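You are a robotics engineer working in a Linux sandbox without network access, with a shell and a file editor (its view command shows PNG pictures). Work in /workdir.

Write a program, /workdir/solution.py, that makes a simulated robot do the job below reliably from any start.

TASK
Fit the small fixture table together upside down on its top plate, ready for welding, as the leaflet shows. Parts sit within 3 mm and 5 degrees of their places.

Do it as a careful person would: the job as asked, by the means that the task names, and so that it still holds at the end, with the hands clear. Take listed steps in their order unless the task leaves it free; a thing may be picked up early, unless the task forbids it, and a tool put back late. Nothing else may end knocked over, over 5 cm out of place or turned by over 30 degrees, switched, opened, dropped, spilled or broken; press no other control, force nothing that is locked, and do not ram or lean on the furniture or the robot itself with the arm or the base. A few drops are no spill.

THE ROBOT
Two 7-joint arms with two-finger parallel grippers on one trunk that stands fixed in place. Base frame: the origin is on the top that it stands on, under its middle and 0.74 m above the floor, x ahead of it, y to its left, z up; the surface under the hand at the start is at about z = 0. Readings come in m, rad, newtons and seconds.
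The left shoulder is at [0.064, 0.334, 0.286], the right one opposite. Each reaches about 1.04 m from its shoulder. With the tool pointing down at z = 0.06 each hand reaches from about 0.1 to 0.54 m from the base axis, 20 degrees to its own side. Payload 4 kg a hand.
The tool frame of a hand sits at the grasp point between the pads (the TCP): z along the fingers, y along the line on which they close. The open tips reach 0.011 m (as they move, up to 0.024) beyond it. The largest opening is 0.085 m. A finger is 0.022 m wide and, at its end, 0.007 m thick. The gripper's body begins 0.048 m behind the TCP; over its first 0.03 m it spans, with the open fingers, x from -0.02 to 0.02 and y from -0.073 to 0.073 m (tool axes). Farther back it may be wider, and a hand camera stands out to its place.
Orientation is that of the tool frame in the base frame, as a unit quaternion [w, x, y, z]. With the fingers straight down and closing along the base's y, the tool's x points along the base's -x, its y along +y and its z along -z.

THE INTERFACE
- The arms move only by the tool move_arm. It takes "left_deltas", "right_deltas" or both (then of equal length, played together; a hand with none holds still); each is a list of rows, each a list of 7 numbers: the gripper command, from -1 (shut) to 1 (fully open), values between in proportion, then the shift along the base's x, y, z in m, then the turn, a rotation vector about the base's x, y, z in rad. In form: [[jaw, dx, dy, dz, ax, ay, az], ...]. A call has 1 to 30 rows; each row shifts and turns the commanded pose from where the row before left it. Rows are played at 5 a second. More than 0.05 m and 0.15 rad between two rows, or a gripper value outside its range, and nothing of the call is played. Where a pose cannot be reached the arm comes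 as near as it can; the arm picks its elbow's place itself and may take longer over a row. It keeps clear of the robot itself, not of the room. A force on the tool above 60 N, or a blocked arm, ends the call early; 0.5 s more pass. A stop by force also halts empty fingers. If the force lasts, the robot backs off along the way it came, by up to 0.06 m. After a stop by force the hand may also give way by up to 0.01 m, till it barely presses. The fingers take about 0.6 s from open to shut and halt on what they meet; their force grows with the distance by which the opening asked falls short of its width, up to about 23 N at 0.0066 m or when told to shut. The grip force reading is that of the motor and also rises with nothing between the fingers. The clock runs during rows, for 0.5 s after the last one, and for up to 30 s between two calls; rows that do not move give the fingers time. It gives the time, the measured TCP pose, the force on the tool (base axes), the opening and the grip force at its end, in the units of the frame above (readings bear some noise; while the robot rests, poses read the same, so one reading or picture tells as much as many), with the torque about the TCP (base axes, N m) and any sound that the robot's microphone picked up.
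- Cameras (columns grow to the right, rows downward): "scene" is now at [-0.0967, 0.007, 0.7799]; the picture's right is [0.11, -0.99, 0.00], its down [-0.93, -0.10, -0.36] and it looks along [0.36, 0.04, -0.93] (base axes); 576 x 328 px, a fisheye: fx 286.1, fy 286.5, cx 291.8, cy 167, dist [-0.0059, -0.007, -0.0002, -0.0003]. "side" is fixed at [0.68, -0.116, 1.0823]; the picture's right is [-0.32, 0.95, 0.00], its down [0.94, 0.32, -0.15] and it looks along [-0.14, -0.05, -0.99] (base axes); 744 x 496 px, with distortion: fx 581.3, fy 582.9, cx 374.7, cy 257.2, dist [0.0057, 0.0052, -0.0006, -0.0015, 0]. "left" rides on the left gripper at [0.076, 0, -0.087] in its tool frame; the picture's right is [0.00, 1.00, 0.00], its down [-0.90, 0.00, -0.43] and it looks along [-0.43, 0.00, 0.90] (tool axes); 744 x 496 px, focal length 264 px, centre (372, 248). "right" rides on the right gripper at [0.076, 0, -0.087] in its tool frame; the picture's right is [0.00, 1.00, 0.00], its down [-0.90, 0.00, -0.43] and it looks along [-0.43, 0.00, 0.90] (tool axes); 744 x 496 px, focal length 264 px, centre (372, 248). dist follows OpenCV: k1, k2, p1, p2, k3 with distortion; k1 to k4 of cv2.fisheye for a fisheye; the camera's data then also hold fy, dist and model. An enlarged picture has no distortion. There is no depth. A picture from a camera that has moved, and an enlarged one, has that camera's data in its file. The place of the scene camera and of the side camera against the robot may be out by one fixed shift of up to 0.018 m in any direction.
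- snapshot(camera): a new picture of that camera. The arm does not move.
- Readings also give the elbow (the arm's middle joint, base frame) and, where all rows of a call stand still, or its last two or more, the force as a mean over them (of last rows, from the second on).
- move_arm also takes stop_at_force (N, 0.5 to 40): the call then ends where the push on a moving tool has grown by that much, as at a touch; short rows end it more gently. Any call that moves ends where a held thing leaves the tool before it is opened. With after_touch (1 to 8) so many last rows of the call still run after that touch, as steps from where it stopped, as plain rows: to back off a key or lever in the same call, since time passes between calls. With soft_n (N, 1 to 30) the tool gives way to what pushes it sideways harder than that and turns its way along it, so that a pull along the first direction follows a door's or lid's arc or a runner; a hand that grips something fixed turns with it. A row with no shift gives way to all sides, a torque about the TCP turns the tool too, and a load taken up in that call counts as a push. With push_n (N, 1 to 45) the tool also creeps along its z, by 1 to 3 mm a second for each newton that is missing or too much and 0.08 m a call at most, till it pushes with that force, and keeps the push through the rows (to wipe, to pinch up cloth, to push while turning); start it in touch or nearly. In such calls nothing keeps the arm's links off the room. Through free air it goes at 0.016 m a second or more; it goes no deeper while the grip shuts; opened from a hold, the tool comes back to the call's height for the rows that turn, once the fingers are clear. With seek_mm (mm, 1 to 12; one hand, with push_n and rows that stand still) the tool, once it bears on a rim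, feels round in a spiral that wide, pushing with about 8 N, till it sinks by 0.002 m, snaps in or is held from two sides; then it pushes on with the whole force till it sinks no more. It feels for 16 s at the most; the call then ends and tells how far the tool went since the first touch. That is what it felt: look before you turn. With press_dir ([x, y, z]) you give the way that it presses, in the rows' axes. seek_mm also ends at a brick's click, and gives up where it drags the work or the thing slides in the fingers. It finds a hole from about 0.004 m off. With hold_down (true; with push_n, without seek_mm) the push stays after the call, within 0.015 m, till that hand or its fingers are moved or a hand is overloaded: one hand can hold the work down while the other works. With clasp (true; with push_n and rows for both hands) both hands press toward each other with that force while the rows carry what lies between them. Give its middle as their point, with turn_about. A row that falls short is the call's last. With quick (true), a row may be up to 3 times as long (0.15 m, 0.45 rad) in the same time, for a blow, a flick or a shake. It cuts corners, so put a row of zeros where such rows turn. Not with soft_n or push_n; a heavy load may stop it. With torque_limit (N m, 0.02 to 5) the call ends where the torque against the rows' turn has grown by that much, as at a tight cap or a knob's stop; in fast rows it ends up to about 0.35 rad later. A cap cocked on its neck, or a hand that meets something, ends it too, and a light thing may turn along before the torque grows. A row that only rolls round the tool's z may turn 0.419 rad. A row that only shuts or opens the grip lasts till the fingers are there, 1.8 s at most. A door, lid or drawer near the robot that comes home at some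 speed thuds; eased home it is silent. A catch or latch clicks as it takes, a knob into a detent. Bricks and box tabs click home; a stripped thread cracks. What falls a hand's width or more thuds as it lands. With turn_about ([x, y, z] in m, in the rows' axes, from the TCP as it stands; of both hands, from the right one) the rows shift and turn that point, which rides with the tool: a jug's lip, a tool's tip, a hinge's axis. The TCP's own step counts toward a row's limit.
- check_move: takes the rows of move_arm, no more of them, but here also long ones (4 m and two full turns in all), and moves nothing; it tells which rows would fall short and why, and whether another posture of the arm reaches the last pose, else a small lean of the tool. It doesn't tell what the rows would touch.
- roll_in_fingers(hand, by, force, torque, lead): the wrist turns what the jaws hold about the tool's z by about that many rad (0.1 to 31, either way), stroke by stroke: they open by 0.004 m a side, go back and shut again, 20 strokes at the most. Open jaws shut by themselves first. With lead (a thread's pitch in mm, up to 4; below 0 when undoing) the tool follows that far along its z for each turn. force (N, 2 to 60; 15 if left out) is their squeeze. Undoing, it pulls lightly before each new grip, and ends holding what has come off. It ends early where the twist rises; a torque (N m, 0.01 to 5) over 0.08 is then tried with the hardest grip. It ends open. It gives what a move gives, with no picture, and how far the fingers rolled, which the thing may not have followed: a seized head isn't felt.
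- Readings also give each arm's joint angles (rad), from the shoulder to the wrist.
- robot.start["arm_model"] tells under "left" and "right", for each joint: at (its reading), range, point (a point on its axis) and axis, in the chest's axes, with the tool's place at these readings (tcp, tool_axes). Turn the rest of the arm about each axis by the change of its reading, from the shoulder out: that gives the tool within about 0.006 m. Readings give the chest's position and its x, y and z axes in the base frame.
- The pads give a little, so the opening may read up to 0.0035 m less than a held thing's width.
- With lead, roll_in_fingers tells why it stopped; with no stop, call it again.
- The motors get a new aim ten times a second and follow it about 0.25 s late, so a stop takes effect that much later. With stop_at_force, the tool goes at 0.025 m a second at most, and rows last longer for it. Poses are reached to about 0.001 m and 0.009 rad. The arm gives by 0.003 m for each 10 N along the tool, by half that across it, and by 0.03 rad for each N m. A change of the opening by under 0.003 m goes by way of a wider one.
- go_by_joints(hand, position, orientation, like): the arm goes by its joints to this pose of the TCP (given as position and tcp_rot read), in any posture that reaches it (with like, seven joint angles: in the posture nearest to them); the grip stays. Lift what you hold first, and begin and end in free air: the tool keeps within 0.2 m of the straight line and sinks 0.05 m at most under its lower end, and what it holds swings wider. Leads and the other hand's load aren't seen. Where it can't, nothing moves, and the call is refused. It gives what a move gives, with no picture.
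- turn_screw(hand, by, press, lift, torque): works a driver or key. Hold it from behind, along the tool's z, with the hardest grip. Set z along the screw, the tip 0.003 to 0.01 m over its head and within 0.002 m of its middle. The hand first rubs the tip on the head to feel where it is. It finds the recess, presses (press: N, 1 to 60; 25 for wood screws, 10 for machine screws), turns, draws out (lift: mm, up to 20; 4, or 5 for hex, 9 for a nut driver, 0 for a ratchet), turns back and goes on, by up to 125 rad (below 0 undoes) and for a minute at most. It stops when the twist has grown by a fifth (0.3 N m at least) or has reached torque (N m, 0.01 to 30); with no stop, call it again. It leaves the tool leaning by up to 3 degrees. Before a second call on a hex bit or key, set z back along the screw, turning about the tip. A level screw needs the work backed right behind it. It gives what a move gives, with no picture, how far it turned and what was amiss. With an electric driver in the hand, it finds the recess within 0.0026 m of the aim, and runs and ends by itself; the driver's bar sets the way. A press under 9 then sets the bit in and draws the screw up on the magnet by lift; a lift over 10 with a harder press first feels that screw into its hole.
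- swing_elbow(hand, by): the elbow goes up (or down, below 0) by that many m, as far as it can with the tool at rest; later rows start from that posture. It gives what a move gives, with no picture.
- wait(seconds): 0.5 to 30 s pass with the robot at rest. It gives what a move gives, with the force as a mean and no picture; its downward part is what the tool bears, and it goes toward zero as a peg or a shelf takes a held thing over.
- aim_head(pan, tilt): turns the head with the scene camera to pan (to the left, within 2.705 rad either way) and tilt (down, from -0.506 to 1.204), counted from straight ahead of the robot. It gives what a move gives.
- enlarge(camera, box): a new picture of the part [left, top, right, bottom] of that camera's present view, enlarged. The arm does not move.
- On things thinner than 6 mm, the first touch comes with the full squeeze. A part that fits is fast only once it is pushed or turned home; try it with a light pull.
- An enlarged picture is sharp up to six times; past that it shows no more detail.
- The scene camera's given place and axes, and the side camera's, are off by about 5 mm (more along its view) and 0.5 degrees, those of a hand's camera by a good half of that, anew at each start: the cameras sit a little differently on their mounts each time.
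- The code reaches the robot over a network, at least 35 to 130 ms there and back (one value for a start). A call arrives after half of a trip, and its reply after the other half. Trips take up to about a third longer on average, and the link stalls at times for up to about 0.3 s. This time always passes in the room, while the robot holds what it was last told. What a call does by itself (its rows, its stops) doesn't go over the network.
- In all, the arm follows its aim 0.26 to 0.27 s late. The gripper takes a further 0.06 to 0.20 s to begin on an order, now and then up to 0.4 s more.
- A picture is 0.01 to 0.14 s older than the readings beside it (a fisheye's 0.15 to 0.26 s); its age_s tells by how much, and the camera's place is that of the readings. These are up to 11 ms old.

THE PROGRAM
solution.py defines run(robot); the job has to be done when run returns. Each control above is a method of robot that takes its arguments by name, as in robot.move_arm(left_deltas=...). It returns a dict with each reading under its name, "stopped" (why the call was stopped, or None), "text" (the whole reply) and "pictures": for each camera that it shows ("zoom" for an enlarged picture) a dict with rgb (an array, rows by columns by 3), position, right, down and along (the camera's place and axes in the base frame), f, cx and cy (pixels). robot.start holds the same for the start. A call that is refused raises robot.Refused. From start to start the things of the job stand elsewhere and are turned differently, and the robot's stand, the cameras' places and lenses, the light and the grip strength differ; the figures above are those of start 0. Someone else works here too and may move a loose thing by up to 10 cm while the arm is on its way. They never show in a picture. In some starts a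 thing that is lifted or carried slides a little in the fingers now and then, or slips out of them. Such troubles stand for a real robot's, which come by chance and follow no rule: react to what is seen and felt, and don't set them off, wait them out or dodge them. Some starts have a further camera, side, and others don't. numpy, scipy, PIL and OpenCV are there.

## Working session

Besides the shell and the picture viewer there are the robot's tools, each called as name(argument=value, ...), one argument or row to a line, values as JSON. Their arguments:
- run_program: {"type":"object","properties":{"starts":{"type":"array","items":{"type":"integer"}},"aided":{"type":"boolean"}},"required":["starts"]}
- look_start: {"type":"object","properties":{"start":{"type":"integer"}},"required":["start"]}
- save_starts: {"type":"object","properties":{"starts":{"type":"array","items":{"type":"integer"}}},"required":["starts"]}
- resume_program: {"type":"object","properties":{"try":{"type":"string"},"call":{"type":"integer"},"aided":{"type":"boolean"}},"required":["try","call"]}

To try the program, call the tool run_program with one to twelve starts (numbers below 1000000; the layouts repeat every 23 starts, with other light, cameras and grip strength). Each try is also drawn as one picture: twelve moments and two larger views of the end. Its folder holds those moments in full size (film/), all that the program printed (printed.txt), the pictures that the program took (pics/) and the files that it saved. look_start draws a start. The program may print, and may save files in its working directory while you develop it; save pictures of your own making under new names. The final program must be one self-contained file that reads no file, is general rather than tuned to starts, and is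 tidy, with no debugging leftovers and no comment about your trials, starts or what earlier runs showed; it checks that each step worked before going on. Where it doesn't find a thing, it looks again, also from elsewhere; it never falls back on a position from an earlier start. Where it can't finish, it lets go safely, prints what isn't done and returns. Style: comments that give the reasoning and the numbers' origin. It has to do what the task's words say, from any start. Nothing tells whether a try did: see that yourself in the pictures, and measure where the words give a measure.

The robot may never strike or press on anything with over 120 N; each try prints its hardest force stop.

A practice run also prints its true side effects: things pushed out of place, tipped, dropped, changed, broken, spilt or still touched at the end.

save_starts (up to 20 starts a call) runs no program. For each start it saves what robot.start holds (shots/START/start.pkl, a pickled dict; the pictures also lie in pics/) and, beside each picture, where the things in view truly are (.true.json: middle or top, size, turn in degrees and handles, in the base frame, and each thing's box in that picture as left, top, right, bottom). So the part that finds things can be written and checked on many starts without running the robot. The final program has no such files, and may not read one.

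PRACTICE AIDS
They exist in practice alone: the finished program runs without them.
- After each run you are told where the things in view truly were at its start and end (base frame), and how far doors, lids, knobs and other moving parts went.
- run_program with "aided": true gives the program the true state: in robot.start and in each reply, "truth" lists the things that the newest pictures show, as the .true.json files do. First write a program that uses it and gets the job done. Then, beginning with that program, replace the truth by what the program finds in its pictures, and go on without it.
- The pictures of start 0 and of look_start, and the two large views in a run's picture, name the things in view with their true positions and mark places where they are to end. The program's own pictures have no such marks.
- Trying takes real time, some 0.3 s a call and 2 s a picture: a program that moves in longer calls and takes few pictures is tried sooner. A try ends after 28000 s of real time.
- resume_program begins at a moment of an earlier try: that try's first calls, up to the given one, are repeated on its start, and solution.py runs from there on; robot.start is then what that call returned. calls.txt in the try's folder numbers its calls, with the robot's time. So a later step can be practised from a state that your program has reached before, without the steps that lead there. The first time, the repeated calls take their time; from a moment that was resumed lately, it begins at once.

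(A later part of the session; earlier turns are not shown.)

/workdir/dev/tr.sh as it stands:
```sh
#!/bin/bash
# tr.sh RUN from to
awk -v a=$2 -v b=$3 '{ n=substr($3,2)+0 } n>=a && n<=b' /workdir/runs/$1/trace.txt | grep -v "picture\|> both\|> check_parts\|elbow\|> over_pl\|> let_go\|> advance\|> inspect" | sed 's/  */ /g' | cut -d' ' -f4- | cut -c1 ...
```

run_program(
  starts=[1,5,12,16,23,30,31,19],
  aided=true,
)

```text
start 1: the program ran to its end; ended at 991 s after 539 calls; force stops 0; side effects: none; picture: runs/037_start1/film.png
truly, at the start (base frame, m): long rib middle [0.817, 0.175, 0.024], turned -90.0 degrees; short rib middle [0.217, 0.135, 0.024], turned -90.0 degrees; long rib middle [0.772, 0.175, 0.024], turned -90.0 degrees; short rib middle [0.172, 0.135, 0.024], turned -90.0 degrees; long rib middle [0.728, 0.175, 0.024], turned -90.0 degrees; short rib middle [0.127, 0.135, 0.024], turned -90.0 degrees; long rib middle [0.683, 0.175, 0.024], turned -90.0 degrees; short rib middle [0.083, 0.135, 0.024], turned -90.0 degrees; red leg frame middle [0.545, 0.317, 0.058], turned 167.0 degrees; red leg frame middle [0.238, 0.312, 0.058], turned -15.0 degrees; leaflet middle [0.536, -0.139, 0.133], turned -176.0 degrees; slotted top plate middle [0.45, 0.135, 0.003], turned -180.0 degrees
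truly, at the end (base frame, m): long rib middle [0.79, 0.173, 0.024], turned -90.0 degrees; short rib middle [0.217, 0.135, 0.024], turned -90.0 degrees; long rib middle [0.45, 0.191, 0.021], turned 0.0 degrees; short rib middle [0.172, 0.135, 0.024], turned -90.0 degrees; long rib middle [0.45, 0.079, 0.021], turned 0.0 degrees; short rib middle [0.127, 0.135, 0.024], turned -90.0 degrees; long rib middle [0.787, 0.162, 0.02], turned -89.0 degrees; short rib middle [0.083, 0.135, 0.024], turned -90.0 degrees; red leg frame middle [0.545, 0.317, 0.058], turned 167.0 degrees; red leg frame middle [0.238, 0.312, 0.058], turned -15.0 degrees; slotted top plate middle [0.45, 0.135, 0.003], turned -180.0 degrees; leaflet middle [0.536, -0.139, 0.133], turned -176.0 degrees
Not done: no long rib is found that can be gripped. Not fitted: long rib, long rib, short rib, short rib, short rib, short rib, leg frame, leg frame.

start 5: the program ran to its end; ended at 1085 s after 847 calls; force stops 0; side effects: none; picture: runs/037_start5/film.png
truly, at the start (base frame, m): long rib middle [0.817, 0.175, 0.024], turned -90.0 degrees; short rib middle [0.217, 0.135, 0.024], turned -90.0 degrees; long rib middle [0.772, 0.175, 0.024], turned -90.0 degrees; short rib middle [0.172, 0.135, 0.024], turned -90.0 degrees; long rib middle [0.727, 0.175, 0.024], turned -90.0 degrees; short rib middle [0.127, 0.135, 0.024], turned -90.0 degrees; long rib middle [0.682, 0.175, 0.024], turned -90.0 degrees; short rib middle [0.082, 0.135, 0.024], turned -90.0 degrees; red leg frame middle [0.556, 0.289, 0.058], turned -12.0 degrees; red leg frame middle [0.311, 0.312, 0.058], turned -29.0 degrees; leaflet middle [0.526, -0.116, 0.133], turned -173.0 degrees; slotted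 top plate middle [0.45, 0.135, 0.003], turned -180.0 degrees
truly, at the end (base frame, m): long rib middle [0.45, 0.227, 0.021], turned 180.0 degrees; short rib middle [0.348, 0.135, 0.021], turned -90.0 degrees; long rib middle [0.45, 0.043, 0.021], turned 0.0 degrees; short rib middle [0.551, 0.135, 0.021], turned -90.0 degrees; long rib middle [0.45, 0.192, 0.021], turned 0.0 degrees; short rib middle [0.313, 0.135, 0.021], turned -90.0 degrees; long rib middle [0.45, 0.079, 0.021], turned 0.0 degrees; short rib middle [0.587, 0.135, 0.021], turned -90.0 degrees; red leg frame middle [0.331, 0.135, 0.063], turned -90.0 degrees; red leg frame middle [0.569, 0.134, 0.063], turned -90.0 degrees; slotted top plate middle [0.45, 0.135, 0.003], turned 180.0 degrees; leaflet middle [0.526, -0.117, 0.133], turned -173.0 degrees
All ten parts are seen at their places.

start 12: the program ran to its end; ended at 687 s after 492 calls; force stops 0; side effects: none; picture: runs/037_start12/film.png
truly, at the start (base frame, m): long rib middle [0.817, 0.175, 0.024], turned -90.0 degrees; short rib middle [0.217, 0.135, 0.024], turned -90.0 degrees; long rib middle [0.772, 0.175, 0.024], turned -90.0 degrees; short rib middle [0.172, 0.135, 0.024], turned -90.0 degrees; long rib middle [0.727, 0.175, 0.024], turned -90.0 degrees; short rib middle [0.127, 0.135, 0.024], turned -90.0 degrees; long rib middle [0.682, 0.175, 0.024], turned -90.0 degrees; short rib middle [0.082, 0.135, 0.024], turned -90.0 degrees; red leg frame middle [0.495, 0.28, 0.058], turned 180.0 degrees; red leg frame middle [0.251, 0.341, 0.058], turned -178.0 degrees; leaflet middle [0.559, -0.145, 0.133], turned 163.0 degrees; slotted top plate middle [0.45, 0.135, 0.003], turned -180.0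 degrees
truly, at the end (base frame, m): long rib middle [0.45, 0.227, 0.021], turned 180.0 degrees; short rib middle [0.348, 0.136, 0.021], turned -90.0 degrees; long rib middle [0.45, 0.043, 0.021], turned 0.0 degrees; short rib middle [0.551, 0.135, 0.021], turned -90.0 degrees; long rib middle [0.45, 0.192, 0.021], turned 0.0 degrees; short rib middle [0.313, 0.136, 0.021], turned -90.0 degrees; long rib middle [0.45, 0.078, 0.021], turned 0.0 degrees; short rib middle [0.587, 0.135, 0.021], turned -90.0 degrees; red leg frame middle [0.331, 0.136, 0.063], turned -90.0 degrees; red leg frame middle [0.568, 0.135, 0.063], turned 90.0 degrees; slotted top plate middle [0.45, 0.135, 0.003], turned 180.0 degrees; leaflet middle [0.559, -0.145, 0.133], turned 163.0 degrees
All ten parts are seen at their places.

start 16: the program ran to its end; ended at 1184 s after 814 calls; force stops 0; side effects: none; picture: runs/037_start16/film.png
truly, at the start (base frame, m): long rib middle [0.817, 0.175, 0.024], turned -90.0 degrees; short rib middle [0.217, 0.135, 0.024], turned -90.0 degrees; long rib middle [0.772, 0.175, 0.024], turned -90.0 degrees; short rib middle [0.172, 0.135, 0.024], turned -90.0 degrees; long rib middle [0.728, 0.175, 0.024], turned -90.0 degrees; short rib middle [0.127, 0.135, 0.024], turned -90.0 degrees; long rib middle [0.683, 0.175, 0.024], turned -90.0 degrees; short rib middle [0.083, 0.135, 0.024], turned -90.0 degrees; red leg frame middle [0.518, 0.284, 0.058], turned -177.0 degrees; red leg frame middle [0.271, 0.329, 0.058], turned 23.0 degrees; leaflet middle [0.392, -0.152, 0.133], turned -179.0 degrees; slotted top plate middle [0.45, 0.135, 0.003], turned -180.0 degrees
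truly, at the end (base frame, m): long rib middle [0.45, 0.192, 0.021], turned 180.0 degrees; short rib middle [0.349, 0.135, 0.021], turned -90.0 degrees; long rib middle [0.45, 0.227, 0.021], turned 180.0 degrees; short rib middle [0.552, 0.135, 0.021], turned -90.0 degrees; long rib middle [0.45, 0.078, 0.021], turned 180.0 degrees; short rib middle [0.313, 0.135, 0.021], turned -90.0 degrees; long rib middle [0.45, 0.043, 0.021], turned -180.0 degrees; short rib middle [0.587, 0.135, 0.021], turned -90.0 degrees; red leg frame middle [0.331, 0.136, 0.063], turned 90.0 degrees; red leg frame middle [0.57, 0.135, 0.063], turned -90.0 degrees; slotted top plate middle [0.45, 0.135, 0.003], turned 180.0 degrees; leaflet middle [0.392, -0.152, 0.133], turned -179.0 degrees
All ten parts are seen at their places.

start 23: the simulator could not run this start; take another

start 30: the program ran to its end; ended at 587 s after 443 calls; force stops 0; side effects: none; picture: runs/037_start30/film.png
truly, at the start (base frame, m): long rib middle [0.182, -0.065, 0.024], turned 135.0 degrees; short rib middle [0.578, 0.387, 0.024], turned 135.0 degrees; long rib middle [0.214, -0.034, 0.024], turned 135.0 degrees; short rib middle [0.61, 0.419, 0.024], turned 135.0 degrees; long rib middle [0.246, -0.002, 0.024], turned 135.0 degrees; short rib middle [0.642, 0.451, 0.024], turned 135.0 degrees; long rib middle [0.278, 0.03, 0.024], turned 135.0 degrees; short rib middle [0.674, 0.483, 0.024], turned 135.0 degrees; red leg frame middle [0.543, 0.117, 0.058], turned -130.0 degrees; red leg frame middle [0.755, 0.314, 0.058], turned 55.0 degrees; slotted top plate middle [0.414, 0.223, 0.003], turned 45.0 degrees; leaflet middle [0.287, 0.526, 0.133], turned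 31.0 degrees
truly, at the end (base frame, m): long rib middle [0.349, 0.288, 0.021], turned -135.0 degrees; short rib middle [0.342, 0.151, 0.021], turned 135.0 degrees; long rib middle [0.479, 0.158, 0.021], turned -135.0 degrees; short rib middle [0.486, 0.294, 0.021], turned 135.0 degrees; long rib middle [0.374, 0.263, 0.021], turned -135.0 degrees; short rib middle [0.317, 0.126, 0.021], turned 135.0 degrees; long rib middle [0.454, 0.183, 0.021], turned -135.0 degrees; short rib middle [0.511, 0.32, 0.021], turned 135.0 degrees; red leg frame middle [0.329, 0.139, 0.063], turned 135.0 degrees; red leg frame middle [0.498, 0.307, 0.063], turned -45.0 degrees; slotted top plate middle [0.414, 0.223, 0.003], turned 45.0 degrees; leaflet middle [0.287, 0.526, 0.133], turned 31.0 degrees
All ten parts are seen at their places.

start 31: the program ran to its end; ended at 452 s after 261 calls; force stops 0; side effects: none; picture: runs/037_start31/film.png
truly, at the start (base frame, m): long rib middle [0.817, 0.175, 0.024], turned -90.0 degrees; short rib middle [0.217, 0.135, 0.024], turned -90.0 degrees; long rib middle [0.772, 0.175, 0.024], turned -90.0 degrees; short rib middle [0.172, 0.135, 0.024], turned -90.0 degrees; long rib middle [0.727, 0.175, 0.024], turned -90.0 degrees; short rib middle [0.127, 0.135, 0.024], turned -90.0 degrees; long rib middle [0.682, 0.175, 0.024], turned -90.0 degrees; short rib middle [0.082, 0.135, 0.024], turned -90.0 degrees; red leg frame middle [0.47, 0.356, 0.058], turned 178.0 degrees; red leg frame middle [0.361, 0.29, 0.058], turned -172.0 degrees; leaflet middle [0.367, -0.143, 0.133], turned 168.0 degrees; slotted top plate middle [0.45, 0.135, 0.003], turned -180.0 degrees
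truly, at the end (base frame, m): long rib middle [0.85, 0.178, 0.014], turned -84.0 degrees; short rib middle [0.217, 0.135, 0.024], turned -90.0 degrees; long rib middle [0.45, 0.043, 0.021], turned 0.0 degrees; short rib middle [0.172, 0.135, 0.024], turned -90.0 degrees; long rib middle [0.45, 0.192, 0.021], turned 0.0 degrees; short rib middle [0.127, 0.135, 0.024], turned -90.0 degrees; long rib middle [0.45, 0.078, 0.021], turned 0.0 degrees; short rib middle [0.082, 0.135, 0.024], turned -90.0 degrees; red leg frame middle [0.47, 0.356, 0.058], turned 178.0 degrees; red leg frame middle [0.616, -0.01, 0.058], turned -180.0 degrees; slotted top plate middle [0.45, 0.135, 0.003], turned -180.0 degrees
Not done: no long rib is found that can be gripped. Not fitted: long rib, short rib, short rib, short rib, short rib, leg frame, leg frame.

start 19: the program ran to its end; ended at 914 s after 615 calls; force stops 0; side effects: none; picture: runs/037_start19/film.png
truly, at the start (base frame, m): long rib middle [0.817, 0.175, 0.024], turned -90.0 degrees; short rib middle [0.217, 0.135, 0.024], turned -90.0 degrees; long rib middle [0.772, 0.175, 0.024], turned -90.0 degrees; short rib middle [0.172, 0.135, 0.024], turned -90.0 degrees; long rib middle [0.727, 0.175, 0.024], turned -90.0 degrees; short rib middle [0.127, 0.135, 0.024], turned -90.0 degrees; long rib middle [0.682, 0.175, 0.024], turned -90.0 degrees; short rib middle [0.082, 0.135, 0.024], turned -90.0 degrees; red leg frame middle [0.536, 0.32, 0.058], turned -164.0 degrees; red leg frame middle [0.273, 0.301, 0.058], turned 172.0 degrees; leaflet middle [0.363, -0.138, 0.133], turned 179.0 degrees; slotted top plate middle [0.45, 0.135, 0.003], turned -180.0 degrees
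truly, at the end (base frame, m): long rib middle [0.45, 0.191, 0.021], turned -180.0 degrees; short rib middle [0.348, 0.135, 0.021], turned -90.0 degrees; long rib middle [0.45, 0.043, 0.021], turned 0.0 degrees; short rib middle [0.551, 0.135, 0.021], turned -90.0 degrees; long rib middle [0.45, 0.227, 0.021], turned -180.0 degrees; short rib middle [0.312, 0.135, 0.021], turned -90.0 degrees; long rib middle [0.45, 0.079, 0.021], turned 0.0 degrees; short rib middle [0.587, 0.135, 0.021], turned -90.0 degrees; red leg frame middle [0.33, 0.134, 0.063], turned 90.0 degrees; red leg frame middle [0.57, 0.135, 0.063], turned 90.0 degrees; slotted top plate middle [0.45, 0.135, 0.003], turned 180.0 degrees; leaflet middle [0.363, -0.138, 0.133], turned 179.0 degrees
All ten parts are seen at their places.
```

```bash
cd /workdir; python dev/brief.py 037 | cut -c1-1400
```

```text
037_start1 | 0#35 HOOK long  3/28#45 !!drop#46 LOST#47 fallenl | 0#59 !!drop#72 LOST#74 fallenl | 0#86 anew w1 | 1#132 aside | 1#152 HOOK long  4/30#170 !!drop#172 LOST#173 fallenl | 1#186 HOOK long  4/30#204 !!drop#206 LOST#207 SHORT#213 JOINTS#215 fallenl | 1#223 anew w3 | 2#270 aside !!drop#286 LOST#287 fallenl | 2#299 aside | 2#318 !!drop#337 LOST#338 fallenl | 2#351 !!drop#366 LOST#367 fallenl NOPLAN#387 LOST#387 fallenl NOPLAN#408 LOST#408 NOTRACK#432 fallenl doubt NOPLAN#448 LOST#448 NOTRACK#473 noview#473 noview#473 noview#473 noview#473 fallenl !!assemble GiveUp('no long rib is found that can be gripped') #538 END t991.1 cpu353
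037_start5 | 0#35 aside skimT | 0#49 aside skimF | 0#63 w0 | 1#91 HOOK long  6/29#101 !!drop#102 LOST#103 fallenl | 1#115 anew w0 | 2#159 HOOK long  11/16#169 !!drop#170 LOST#171 fallenl doubt doubt | 0#191 anew w0 | 2#234 aside | 0#252 aside HOOK long  4/7#267 !!drop#268 LOST#269 fallenl | 0#281 aside !!drop#298 LOST#299 fallenl | 0#311 aside | 0#330 w0 doubt | 2#366 aside | 2#385 anew w0 doubt | 3#440 w0 doubt doubt | 0#478 anew !!drop#504 LOST#506 fallenl | 0#518 anew w2 | 4#563 w0 | 5#591 w0 | 6#619 w9F anew w0 | 7#679 w0 | 8#708 HOOK leg f 13/26#718 !!drop#719 LOST#720 NOTRACK#724 fallenl | 8#732 aside SHORT#746 REFUSED go_by_joints it found no way there; nothing moved#747 JOINTS#748 REFUSED go_by_joints it found no way there; nothing moved#748 JOINTS#749 JOINTS#750 JOINTS#751 | 8#756 w0 | 9#784 w9F anew w0 END t1084.8 cpu158
037_start12 | 0#35 aside skimT | 0#49 w2 | 1#79 HOOK long  7/30#89 !!drop#91 LOST#92 fallenl | 1#104 aside HOOK long  3/8#119 JOINTS#122 | 1#127 anew w1 | 2#176 w5 | 3#209 w0 | 4#237 w1 | 5#266 w0 | 6#294 w0 | 7#323 w0 | 8#351 HOOK leg f 12/16#361 !!drop#362 LOST#363 fallenl | 8#376 anew HOOK leg f 3/5#401 !!drop#402 LOST#403 fallenl | 8#416 aside | 8#434 w0 | 9#463 w0 END t686.8 cpu109
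037_start16 | 0#35 aside skimT | 0#49 HOOK long  11/27#59 !!drop#60 LOST#61 fallenl | 0#73 aside | 0#92 w1 | 1#121 aside | 1#141 HOOK long  11/30#159 !!drop#161 LOST#162 fallenl doubt doubt | 0#183 aside | 0#201 LOST#209 fallenl doubt moved#230 | 0#230 aside | 0#249 LOST#257 fallenl moved#270 | 0#270 HOOK long  5/14#284 !!drop#285 LOST#286 fallenl | 0#299 aside | 0#318 anew w0 | 1#365 aside | 1#385 !!drop#402 LOST#403 fallenl | 1#415 w1 doubt LOST#452 fallenl | 2#464 anew w0 | 3#511 w0 | 4#539 w9F anew w0 | 5#599 w0 | 6#628 w0 | 7#656 w0 | 8#685 HOOK leg f 7/16#695 !!drop#696 LOST#697 fallenl doubt doubt | 8#741 anew w0 | 9#784 w0 END t1184.4 cpu251
037_start19 | 0#35 aside skimT | 0#49 HOOK long  16/27#59 !!drop#60 LOST#61 fallenl | 0#73 anew w0 | 1#116 HOOK long  5/29#126 !!drop#127 LOST#128 fallenl | 1#141 aside | 1#160 HOOK long  2/30#178 !!drop#180 LOST#181 fallenl | 1#193 LOST#201 fallenl moved#213 | 1#213 w0 NOPLAN#246 LOST#246 fallenl LOST#258 fallenl | 2#270 LOST#278 fallenl moved#291 | 2#291 anew w0 | 3#334 aside | 3#353 anew w1 | 4#402 w0 | 5#430 w0 | 6#459 w0 | 7#487 w0 | 8#515 HOOK leg f 10/26#526 !!drop#527 LOST#528 NOTRACK#532 fallenl | 8#540 anew w0 | 9#584 w1 END t914.1 cpu193
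037_start23 noview#19 | 0#32 aside skimT | 0#46 w4 | 1#78 w4 | 2#110 w3 | 3#142 w4 | 4#174 HOOK short 5/16#184 !!drop#185 LOST#186 fallens | 4#198 aside HOOK short 9/30#213 | 4#218 anew w0 | 5#265 w1 | 6#294 w1 | 7#324 w1 | 8#354 w2 | 9#385 HOOK leg f 9/14#396 !!drop#397 LOST#398 fallenl | 9#410 HOOK leg f 5/7#420 !!drop#421 LOST#422 fallenl | 9#435 aside | 9#454 NOROUTE#454 NOROUTE#454 NOROUTE#454 NOROUTE#454 NOROUTE#454 NOROUTE#454 NOROUTE#454 noview#454 NOROUTE#454 NOROUTE#454 NOROUTE#454 NOROUTE#454 NOROUTE#454 NOROUTE#454 NOROUTE#454 NOROUTE#454 NOROUTE#454 NOROUTE#454 NOROUTE#454 NOROUTE#454 NOROUTE#454 noview#454 NOROUTE#454 NOROUTE#454 NOROUTE#454 NOROUTE#454 NOROUTE#454 NOROUTE#454 noview#454 LOST#454 NOROUTE#454 NOROUTE#454 NOROUTE#454 NOROUTE#454 NOROUTE#454 NOROUTE#454 NOROUTE#454 noview#454 NOTRACK#454 NOROUTE#454 NOROUTE#454 NOROUTE#454 NOROUTE#454 NOROUTE#454 NOROUTE#454 NOROUTE#454 noview#454 NOTRACK#454 NOROUTE#454 NOROUTE#454 NOROUTE#454 NOROUTE#454 NOROUTE#454 NOROUTE#454 NOROUTE#454 noview#454 NOTRACK#454 NOROUTE#454 NOROUTE#454 NOROUTE#454 noview#454 NOTRACK#454 NOROUTE#454 NOROUTE#454 noview#454 NOTRACK#454 NOROUTE#454 NOROUTE#454 NOROUTE#454 NOROUTE#454 NOROUTE#454 noview#454 NOTRACK#454 NOROUTE#454 NOROUTE#454 NOROUTE#454 NOROUTE#454 NOROUTE#454 NOROUTE#454 NOROUTE#454 noview#454 NOTRACK#454 moved#454 LOST#454 NOROUTE#454 NOROUTE#454 NOROUTE#454 NOROUTE#
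037_start30 noview#19 | 0#31 aside skimT | 0#45 w1 | 1#75 w1 | 2#105 HOOK long  13/16#115 !!drop#116 LOST#117 fallenl | 2#129 anew w0 | 3#172 w0 | 4#200 w0 | 5#228 w0 | 6#256 HOOK short 2/14#266 !!drop#267 LOST#268 fallens | 6#281 anew w0 | 7#329 HOOK short 4/8#340 !!drop#341 LOST#342 SHORT#347 JOINTS#349 fallens | 7#357 w0 | 8#386 w0 | 9#414 w0 END t586.8 cpu93
037_start31 | 0#35 aside skimF | 0#49 w0 | 1#78 w1 | 2#107 w1 | 3#137 !!drop#149 LOST#150 fallenl | 3#162 !!drop#178 LOST#179 fallenl | 3#191 !!drop#207 LOST#208 SHORT#213 JOINTS#215 fallenl NOPLAN#223 LOST#223 fallenl NOPLAN#235 LOST#235 fallenl NOPLAN#247 LOST#247 fallenl !!assemble GiveUp('no long rib is found that can be gripped') #260 END t452.3 cpu126
```

```bash
cd /workdir; ls runs/037_start23; wc -l runs/037_start23/trace.txt; dev/tr.sh 037_start23 422 454 200 | grep -v "rest err" | head -40; tail -3 runs/037_start23/trace.txt | cut -c1-200
```

```text
pics
printed.txt
solution.py
trace.txt
944 runs/037_start23/trace.txt
#422 > find_lost [0.331 -0.141 0.249]
#422 > look_down [0.331 -0.141 0.000]
#426 < look_down x1 
#426 < track_plate True 0.39 0.44 0.33 plate@(0.4160 -0.2219 0.0028 y135.2 t0) vs truth [-0.6 -2.2 -0.2] yaw 0.2 tilt 0.0/0
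#426 > add_fallen leg frame . [0.331 -0.141 0.000]
#426 < rough_poses x6 
#435 < lie_of 0.96 leg frame@(0.2793 -0.0602 0.0468 y62.3 t105) vs truth [ 1.3 -0.8 -0.2] yaw 0.3 tilt 104.9/104 cpu 8.1
#435 < note leg frame@(0.2793 -0.0602 0.0468 y62.3 t105) loose
#435 < add_fallen leg frame@(0.2793 -0.0602 0.0468 y62.3 t105) cpu 9.4
#435 < next_plan PLAN leg frame@(0.2793 -0.0602 0.0468 y62.3 t105) [side cost 1.60 tool-tilt 16 roll -75] goal (0.2193 -0.0902 0.0575 y-104.8 t0) cpu 2.2
#443 < measure_anew True leg frame@(0.2794 -0.0603 0.0470 y62.3 t105) vs truth [ 1.3 -0.9 0. ] yaw 0.3 tilt 104.8/104
#443 < inspect True cpu 3.9
#443 > pick leg frame@(0.2794 -0.0603 0.0470 y62.3 t105) [side cost 1.60 tool-tilt 16 roll -75]
#446 move ['stop_at_force'] pos-aim [0.6 1.5 0.6] z 45.7 F [-0.3 -0.6 0.2] o 50.9 
#448 < pick True vs truth [ 1.4 -0. 0.2] yaw 0.4 tilt 104.7/104
#448 > set_down (0.2193 -0.0902 0.0575 y-104.8 t0) 0.05
#448 < route legs 5 height 0.247 cpu 7.1
#452 move ['stop_at_force'] pos-aim [-0.8 -1.3 4.2] z 100.2 F [ 0. 0.5 -4.5] o 30.2 stopped in row 8 (right hand): the force 
#454 < next_plan PLAN leg frame@(0.2193 -0.0902 0.0575 y-104.8 t0) [top cost 0.00 tool-tilt 0 roll 0] goal (0.3314 -0.1378 0.0628 y45.2 t0) cpu 0.0
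#454 < route None cpu 6.2
#454 < route None cpu 6.1
#454 < route None cpu 6.2
#454 < route None cpu 6.6
#454 < route None cpu 6.6
#454 < route None cpu 6.8
#454 < route None cpu 7.2
#454 < look NO VIEW [0.219 -0.090 0.115] 1.31 4.45 0.20 0.27 0
#454 < measure 0.00 leg frame@(0.2193 -0.0902 0.0575 y-104.8 t0) vs truth [ 1.8 1.8 -0.5] yaw 0.2 tilt 0.0/0 0.87 0.82 0.91
#454 < route None cpu 6.5
#454 < route None cpu 4.7
#454 < route None cpu 6.3
#454 < route None cpu 3.9
#454 < route None cpu 6.5
#454 < route None cpu 4.7
#454 < route None cpu 6.6
#454 < route None cpu 4.3
#454 < route None cpu 6.9
#454 < route None cpu 4.1
#454 < route None cpu 6.5
#454 < route None cpu 4.0
 613.8 c1960 #454    ! plan_for GiveUp('no leg frame is found that can be gripped') 
 613.8 c1960 #454   ! assemble GiveUp('no leg frame is found that can be gripped') 
 613.8 c1960 #454  > withdraw
```

```bash
cd /workdir && dev/tr.sh 037_start31 137 260 230 | grep -v "rest err\|< note\|inspect T\|! travel\|! seat\|< add_f\|> add_f\|track_pl\|rough" | head -60
```

```text
#137 < next_plan PLAN long rib@(0.8178 0.1752 0.0237 y90.1 t0) [top cost 2.20 tool-tilt 21 roll -7] goal (0.4502 0.2269 0.0208 y0.1 t0) cpu 0.9
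#142 < measure 0.78 long rib@(0.8175 0.1750 0.0237 y90.0 t0) vs truth [-0. 0.5 -0.3] yaw 0.0 tilt 0.2/0 0.77 0.83 0.69
#142 > pick long rib@(0.8175 0.1750 0.0237 y90.0 t0) [top cost 2.20 tool-tilt 21 roll -7]
#145 move ['stop_at_force'] pos-aim [ 0.1 0.2 -1.1] z 35.4 F [-0.2 -0.2 0.2] o 22.9 
#147 < pick True vs truth [-0.2 0.3 -0.1] yaw -0.3 tilt 7.5/8
#147 > seat (0.0000 0.0920 0.0185 y0.0 t0) True
#147 > hover (0.0000 0.0920 0.0185 y0.0 t0)
#149 move [] pos-aim [277. -35.1 -8.5] z 105.1 F [-0.2 0.2 0.5] o 0.1 stopped in row 7 (left hand): the held t ['stopped in row 7 (left hand): the held thing left the tool; the commanded pose is now the ']
#149 ! hover Dropped() 
#149 ! advance Dropped() [([0.811, 0.176, 0.02], -90.0, 90), ([0.45, 0.043, 0.021], 0.0, 0), ([0.45, 0.192, 0.021], 0.0, 0), ([0.45, 0.078, 0.021], 0.0, 0)]
#150 > find_lost [0.735 0.192 0.164]
#150 > look_down [0.735 0.192 0.000]
#154 < look_down x1 
#162 < lie_of 0.93 long rib@(0.8107 0.1757 0.0200 y90.2 t90) vs truth [ 0.3 -0.3 -0. ] yaw 0.2 tilt 90.0/90 cpu 13.8
#162 < next_plan PLAN long rib@(0.8107 0.1757 0.0200 y90.2 t90) [top cost 7.00 tool-tilt 50 roll 50] goal (0.4500 0.2265 0.0207 y0.1 t0) cpu 0.1
#170 < measure_anew True long rib@(0.8105 0.1758 0.0200 y90.2 t90) vs truth [ 0.2 -0.5 -0. ] yaw 0.2 tilt 90.0/90
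#170 > pick long rib@(0.8105 0.1758 0.0200 y90.2 t90) [top cost 7.00 tool-tilt 50 roll 50]
#173 move ['stop_at_force'] pos-aim [1.5 0.7 1.1] z 34.3 F [ 0.1 -0.8 0.7] o 30.4 
#178 ! pick Dropped() 
#178 ! advance Dropped() [([0.832, 0.177, 0.02], -86.0, 90), ([0.45, 0.043, 0.021], 0.0, 0), ([0.45, 0.192, 0.021], 0.0, 0), ([0.45, 0.078, 0.021], 0.0, 0)]
#179 > find_lost [0.800 0.168 0.108]
#179 > look_down [0.800 0.168 0.000]
#183 < look_down x1 
#191 < lie_of 0.93 long rib@(0.8321 0.1766 0.0200 y94.5 t90) vs truth [ 0.4 0.1 -0. ] yaw 0.5 tilt 90.0/90 cpu 14.1
#191 < next_plan PLAN long rib@(0.8321 0.1766 0.0200 y94.5 t90) [top cost 7.00 tool-tilt 50 roll 50] goal (0.4500 0.2263 0.0207 y0.1 t0) cpu 0.0
#199 < measure_anew True long rib@(0.8319 0.1767 0.0200 y94.4 t90) vs truth [ 0.3 -0.1 -0. ] yaw 0.4 tilt 90.0/90
#199 > pick long rib@(0.8319 0.1767 0.0200 y94.4 t90) [top cost 7.00 tool-tilt 50 roll 50]
#202 move ['stop_at_force'] pos-aim [ 0. -0.4 -1.7] z 31.5 F [0.1 0.5 0. ] o 30.7 
#207 ! pick Dropped() 
#207 ! advance Dropped() [([0.85, 0.178, 0.014], -84.0, 90), ([0.45, 0.043, 0.021], 0.0, 0), ([0.45, 0.192, 0.021], 0.0, 0), ([0.45, 0.078, 0.021], 0.0, 0)]
#208 > find_lost [0.821 0.167 0.107]
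#208 > look_down [0.821 0.167 0.000]
#212 < look_down x1 
#213 CHECK left hand would fall short: row 14 (row 14: joint 7 at its end (1 is at the shoulder); short by 0.006 m and 0.105 rad; another posture of the arm reaches the last pose)
#215 by joints [ 0.2 0.9 0. 0.4 -0.1 1.5 -0.2] 
#223 < lie_of 0.92 long rib@(0.8497 0.1780 0.0135 y96.5 t89) vs truth [-0. -0.3 -0.5] yaw 0.5 tilt 89.1/90 cpu 12.6
#223 < next_plan None cpu 0.7
#223 > find_lost [0.850 0.178 0.014]
#223 > look_down [0.850 0.178 0.000]
#227 < look_down x1 
#235 < lie_of 0.93 long rib@(0.8498 0.1781 0.0135 y96.5 t90) vs truth [-0.1 -0.2 -0.5] yaw 0.5 tilt 89.7/90 cpu 12.7
#235 < next_plan None cpu 0.7
#235 > find_lost [0.850 0.178 0.014]
#235 > look_down [0.850 0.178 0.000]
#239 < look_down x1 
#247 < lie_of 0.94 long rib@(0.8498 0.1781 0.0135 y96.5 t90) vs truth [-0.1 -0.1 -0.5] yaw 0.5 tilt 89.7/90 cpu 11.8
#247 < next_plan None cpu 0.7
#247 > find_lost [0.850 0.178 0.014]
#247 > look_down [0.850 0.178 0.000]
#252 < look_down x1 
#260 < lie_of 0.93 long rib@(0.8498 0.1779 0.0135 y96.4 t90) vs truth [ 0.1 -0.2 -0.5] yaw 0.4 tilt 89.7/90 cpu 12.5
#260 ! plan_for GiveUp('no long rib is found that can be gripped') 
#260 ! assemble GiveUp('no long rib is found that can be gripped') 
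#260 > withdraw
```

```bash
cd /workdir; wc -l dev/s/*.py; cat dev/build.sh; cat dev/s/05_head.py dev/s/10_geom.py
```

```text
    18 dev/s/05_head.py
   256 dev/s/10_geom.py
   247 dev/s/20_vision.py
   241 dev/s/30_arm.py
   433 dev/s/40_plan.py
   740 dev/s/50_job.py
   109 dev/s/90_dev.py
  2044 total
#!/bin/bash
# build.sh [dev [extra file]]
cd /workdir/dev/s
python - "$@" <<'P'
import sys,glob
parts=[open(f).read().strip('\n') for f in sorted(glob.glob('[0-8]*.py'))]
s=parts[0]+'\n'+'\n\n\n'.join(parts[1:])+'\n'
if len(sys.argv)>2: s+='\n\n'+open(sys.argv[2]).read()
if len(sys.argv)>1: s+=open('90_dev.py').read()
compile(s,'solution.py','exec'); open('/workdir/solution.py','w').write(s)
P
"""Fits the tab-and-slot fixture table together, upside down on its top plate.

The order is the leaflet's: the inner, then the outer long ribs go into the plate's slots, the inner, then
the outer short ribs go over them, and the two leg frames go into the corner pockets that the ribs form.

The arm nearer to the plate does all the work. Every thing is a model made of boxes, with the sizes of the
real part, and is located by fitting the model's edges to the hand camera's pictures; the plate, whose slots
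and holes make a good target, also serves to measure that camera's mount. Each round of the work is:

  1. choose a part and a grip from what is known of the bench (Scene),
  2. measure that part from close by, take it, and measure the plate again from over its place,
  3. lower it by touch, and work it in under a light push,
  4. let go, and see from two sides that all parts so far are at their places.

A frame that stands where the hand needs room is first set aside. A part that slips out of the fingers or has
been moved is sought anew, stood up if it has fallen over, and fitted before the next step is begun.
Lengths are in m, angles in rad and forces in N.
"""
import contextlib
import copy
import functools
import itertools
from collections import namedtuple

import cv2
import numpy as np
from scipy.ndimage import gaussian_filter1d, map_coordinates
from scipy.optimize import linprog, minimize
from scipy.spatial.transform import Rotation

# ---------------------------------------------------------------- poses

UP = np.array([0.0, 0.0, 1.0])


def unit(v):
    v = np.asarray(v, float)
    return v / (np.linalg.norm(v, axis=-1, keepdims=True) + 1e-12)


def turn(v):
    return cv2.Rodrigues(np.array(v, float))[0]


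def rotvec(R):
    return Rotation.from_matrix(R).as_rotvec()


def wrap(angle):
    return (angle + np.pi) % (2 * np.pi) - np.pi


def heading(angle):
    return np.array([np.cos(angle), np.sin(angle), 0.0])


def bearing(v):
    return np.arctan2(v[1], v[0])


def at_height(p, z):
    return np.array([p[0], p[1], z])


class Pose:
    """A place p and axes R (columns); a @ b chains two poses, a(points) maps points."""

    def __init__(self, p=(0, 0, 0), R=np.eye(3)):
        self.p, self.R = np.array(p, float), np.array(R, float)

    def __matmul__(self, other):
        return Pose(self(other.p), self.R @ other.R)

    def __call__(self, points):
        return np.asarray(points) @ self.R.T + self.p

    def __add__(self, shift):
        return Pose(self.p + shift, self.R)

    def inverse(self):
        return Pose(-self.p @ self.R, self.R.T)

    def nudged(self, x):
        """Shifted by x[:3] and turned by x[3:], both in its own axes."""
        return self @ Pose(x[:3], turn(x[3:]))


def level(p, yaw):
    return Pose(p, turn(yaw * UP))


def rolled(angle, about_z=0.0):
    """A turn about the line along x at that height."""
    return Pose(about_z * UP, turn((angle, 0, 0))) @ Pose(-about_z * UP)


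ENDWISE = (Pose(), level((0, 0, 0), np.pi))     # every part is the same when turned end for end


# ---------------------------------------------------------------- the parts

class Shape:
    """A solid made of boxes (x0, x1, y0, y1, z0, z1), with points along its edges.

    Own axes: x along the part, y through it, z up as it is to stand; origin in its middle.
    """

    def __init__(self, name, colour, boxes):
        self.name, self.colour = name, colour
        self.boxes = np.array(boxes, float).reshape(-1, 3, 2)
        self.low, self.high = self.boxes[..., 0].min(0), self.boxes[..., 1].max(0)
        self.corners = np.array([corner for box in self.boxes for corner in itertools.product(*box)])
        rows = []
        for box, axis in itertools.product(self.boxes, range(3)):
            i, j = (axis + 1) % 3, (axis + 2) % 3
            count = max(3, round(np.ptp(box[axis]) / 0.005))
            for a, b, t in itertools.product((0, 1), (0, 1), (np.arange(count) + 0.5) / count):
                point = np.empty(3)
                point[[axis, i, j]] = box[axis, 0] + t * np.ptp(box[axis]), box[i, a], box[j, b]
                rows.append((point, (2 * a - 1) * np.eye(3)[i], (2 * b - 1) * np.eye(3)[j]))
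        rows = np.array(rows)
        # Where another box carries one of the two faces on, the edge is only a seam.
        step = 1e-4 * (rows[:, 1] - rows[:, 2])
        real = (self.distance(rows[:, 0] + step) > 0) & (self.distance(rows[:, 0] - step) > 0)
        self.edges = rows[real]         # point, and the normals of the two faces that meet there
        self.skin = rows[real, 0]

    def distance(self, points):
        gap = np.maximum(self.boxes[..., 0] - points[:, None], points[:, None] - self.boxes[..., 1])
        return np.linalg.norm(np.maximum(gap, 0), axis=2).min(1)


def rib_shape(name, length, tab_at, notches_at, notched_top):
    """4 mm sheet, 36 mm high on two tabs of 22 x 4 mm; notches of 5 x 18 mm."""
    cuts = sorted([-length / 2, length / 2]
                  + [s * n + d for n in notches_at for s in (-1, 1) for d in (-0.0025, 0.0025)])
    plain, notched = ((-0.016, 0.002), (0.002, 0.02))[::1 if notched_top else -1]
    outline = ([(cuts[0], cuts[-1], *plain)] + [(a, b, *notched) for a, b in zip(cuts[::2], cuts[1::2])]
               + [(s * tab_at - 0.011, s * tab_at + 0.011, -0.02, -0.016) for s in (-1, 1)])
    shape = Shape(name, 'steel', [(a, b, -0.002, 0.002, c, d) for a, b, c, d in outline])
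    # The mouth of each notch is chamfered by 2 mm, so its corners lie that far off.
    x, _, z = shape.edges[:, 0].T
    off = x - np.sign(x) * np.where(np.abs(x) < np.mean(notches_at), *notches_at)
    depth = np.abs(z - (0.02 if notched_top else -0.016))
    mouth = np.abs(off) < 0.0046 - np.minimum(depth, 0.0022)
    corner = mouth & (depth < 1e-6) & (np.abs(shape.edges[:, 1:, 0]).sum(1) > 0)
    shape.edges[corner, 0, 0] += 0.002 * np.sign(off[corner])
    shape.edges = shape.edges[corner | ~mouth]
    return shape


LONG_AT = (0.0565, 0.092)       # inner and outer long ribs, from the plate's middle
SHORT_AT = (0.1015, 0.137)      # inner and outer short ribs
POST_AT = 0.07425               # a frame's two posts, from its middle
HOLES = list(itertools.product((-0.075, -0.025, 0.025, 0.075), (-0.025, 0.025)))    # in the plate, from its middle
LONG = rib_shape('long rib', 0.296, 0.060, SHORT_AT, True)
SHORT = rib_shape('short rib', 0.206, 0.026, LONG_AT, False)
FRAME = Shape('leg frame', 'red', [(-0.0971, 0.0971, -0.015, 0.015, 0.0275, 0.0575)]
              + [(x - 0.015, x + 0.015, -0.015, 0.015, -0.0575, 0.0275) for x in (-POST_AT, POST_AT)])


def row_shape(rib):
    """Four ribs as they stand in a full rack."""
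    row = Shape(rib.name, rib.colour, [box + [[0], [y], [0]] for y in SLOTS for box in rib.boxes])
    row.edges = np.concatenate([rib.edges + np.outer((1, 0, 0), (0, y, 0)) for y in SLOTS])
    return row


def plate_shape():
    """Only the top face's rims: slots of 23 x 5 mm for the tabs, and eight holes of 16 mm."""
    shape = Shape('plate', 'steel', [(-0.15, 0.15, -0.105, 0.105, -0.0025, 0.0025)])
    rows = [row for row in shape.edges if row[1:, 2].sum() > 0]
    slots = ([(0.060, y, 0.0115, 0.0025) for y in LONG_AT] + [(x, 0.026, 0.0025, 0.0115) for x in SHORT_AT])
    for signs in itertools.product((-1, 1), (-1, 1), (1,)):
        for (x, y, a, b), side in itertools.product(slots, (-1, 1)):
            for t in np.linspace(-1, 1, 9 if a > b else 3)[1:-1]:
                rows.append(np.array([(x + t * a, y + side * b, 0.0025), UP, (0, -side, 0)]) * signs)
            for t in np.linspace(-1, 1, 9 if b > a else 3)[1:-1]:
                rows.append(np.array([(x + side * a, y + t * b, 0.0025), UP, (-side, 0, 0)]) * signs)
    for (x, y), angle in itertools.product(HOLES, np.arange(20) * np.pi / 10):
        rows.append([0.008 * heading(angle) + (x, y, 0.0025), UP, -heading(angle)])
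    shape.edges = np.array(rows)
    return shape


def rack_shape(comb_at):
    """Two combs, 18 mm high and with four slots 45 mm apart, joined by two low rails."""
    teeth = [(-0.0865, -0.0705), (-0.0645, -0.0255), (-0.0195, 0.0195), (0.0255, 0.0645), (0.0705, 0.0865)]
    return Shape('rack', 'brown',
                 [(x - 0.006, x + 0.006, *tooth, 0, COMB_TOP) for x in (-comb_at, comb_at) for tooth in teeth]
                 + [(-comb_at, comb_at, y - 0.006, y + 0.006, 0, 0.008) for y in (-0.0805, 0.0805)])


def tip_length(width):
    """How far the fingertips reach beyond the TCP: 24 mm shut, 11 mm open, along an arc."""
    return 0.024 - 0.013 * (width / 0.085) ** 2


@functools.cache
def hand_shape(width, hollow=False):
    """The hand in tool axes at that opening: fingertips, pads, their two links, body, camera and wrist.

    A finger is 7 mm thick at its end, and twice that from 9 mm farther back. Unless hollow, the room
    between the fingers counts as filled: nothing but the part to be gripped may get there.
    """
    half, body, tip = width / 2, 0.066 + 0.007 * width / 0.085, tip_length(width)
    finger = [(0.011, half + 0.007, tip - 0.005, tip), (0.011, half + 0.011, tip - 0.009, tip - 0.005),
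              (0.011, half + 0.014, -0.012, tip - 0.009), (0.014, half + 0.016, -0.03, -0.012),
              (0.018, min(body, half + 0.04), -0.048, -0.03)]
    return Shape('hand', 'black',
                 [(-x, x, *across, a, b) for x, y, a, b in finger
                  for across in ([(-y, -half), (half, y)] if hollow else [(-y, y)])]
                 + [(-0.02, 0.02, -body, body, -0.078, -0.048), (0.02, 0.11, -0.03, 0.03, -0.12, -0.07),
                    (-0.045, 0.045, -0.045, 0.045, -0.36, -0.078)])


COMB_TOP = 0.018
SLOTS = 0.045 * np.array([-1.5, -0.5, 0.5, 1.5])
PLATE = plate_shape()
RACK = {LONG: rack_shape(0.0885), SHORT: rack_shape(0.074)}
ROW = {LONG: row_shape(LONG), SHORT: row_shape(SHORT)}
# The leaflet is an A3 sheet that leans on an easel: points round its rim, and a stack of boxes round both.
CORNERS = np.array([(-0.21, -0.095, 0), (0.21, -0.095, 0), (0.21, 0.04, 0.265), (-0.21, 0.04, 0.265)])
SHEET = np.linspace(CORNERS, np.roll(CORNERS, -1, 0), 16, endpoint=False, axis=1).reshape(-1, 3)
LEAFLET = Shape('leaflet', 'steel', [(-0.21, 0.21, -0.097 + 0.51 * z, 0.097 - 0.15 * z, z, z + 0.0166)
                                     for z in 0.0166 * np.arange(16)])
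COLUMN = Shape('column', 'white', [(-0.047, 0.047, -0.047, 0.047, 0, 0.33)])    # under a shoulder
POST = Shape('post', 'black', [(-0.018, 0.018, -0.018, 0.018, 0, 0.7)])         # under the head


class Thing:
    """A shape at a pose in the base frame."""

    def __init__(self, shape, pose):
        self.shape, self.pose = shape, pose

    def points(self):
        return self.pose(self.shape.skin)

    def bounds(self):
        corners = self.pose(self.shape.corners)
        return corners.min(0), corners.max(0)

    def gap(self, other, enough=0.03):
        """The least distance between the two things, if it is less than enough."""
        for a, b in ((self, other), (other, self)):
            into, low, high = a.pose.inverse() @ b.pose, a.shape.low - enough, a.shape.high + enough
            corners = into(b.shape.corners)
            if (corners.min(0) > high).any() or (corners.max(0) < low).any():
                break
            points = into(b.shape.skin)
            enough = a.shape.distance(points[((points > low) & (points < high)).all(1)]).min(initial=enough)
        return enough

    def holds(self, points, depth=0.0):
        """Which of the points lie that deep inside this thing."""
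        points, boxes = self.pose.inverse()(points)[:, None], self.shape.boxes
        return ((boxes[..., 0] + depth <= points) & (points <= boxes[..., 1] - depth)).all(2).any(1)

    def meets(self, starts, ends):
        """For each straight way, the share of it that lies before this thing; 1 if it passes clear."""
        into = self.pose.inverse()
        start = into(starts)
        ray = into(ends) - start
        ray[np.abs(ray) < 1e-9] = 1e-9
        cross = (self.shape.boxes - start[:, None, :, None]) / ray[:, None, :, None]
        enter, leave = cross.min(3).max(2), cross.max(3).min(2)
        return np.where((enter < leave) & (leave > 0), enter, 1).min(1, initial=1)


def in_line(a, b, within):
    """Whether two long things at these poses would take up the same ground."""
    along, across = b.R[:, 0] @ (a.p - b.p), np.cross(b.R[:, 0], a.p - b.p)[2]
    return abs(along) < 0.1 and abs(across) < within and abs(a.R[:, 0] @ b.R[:, 0]) > 0.95
```

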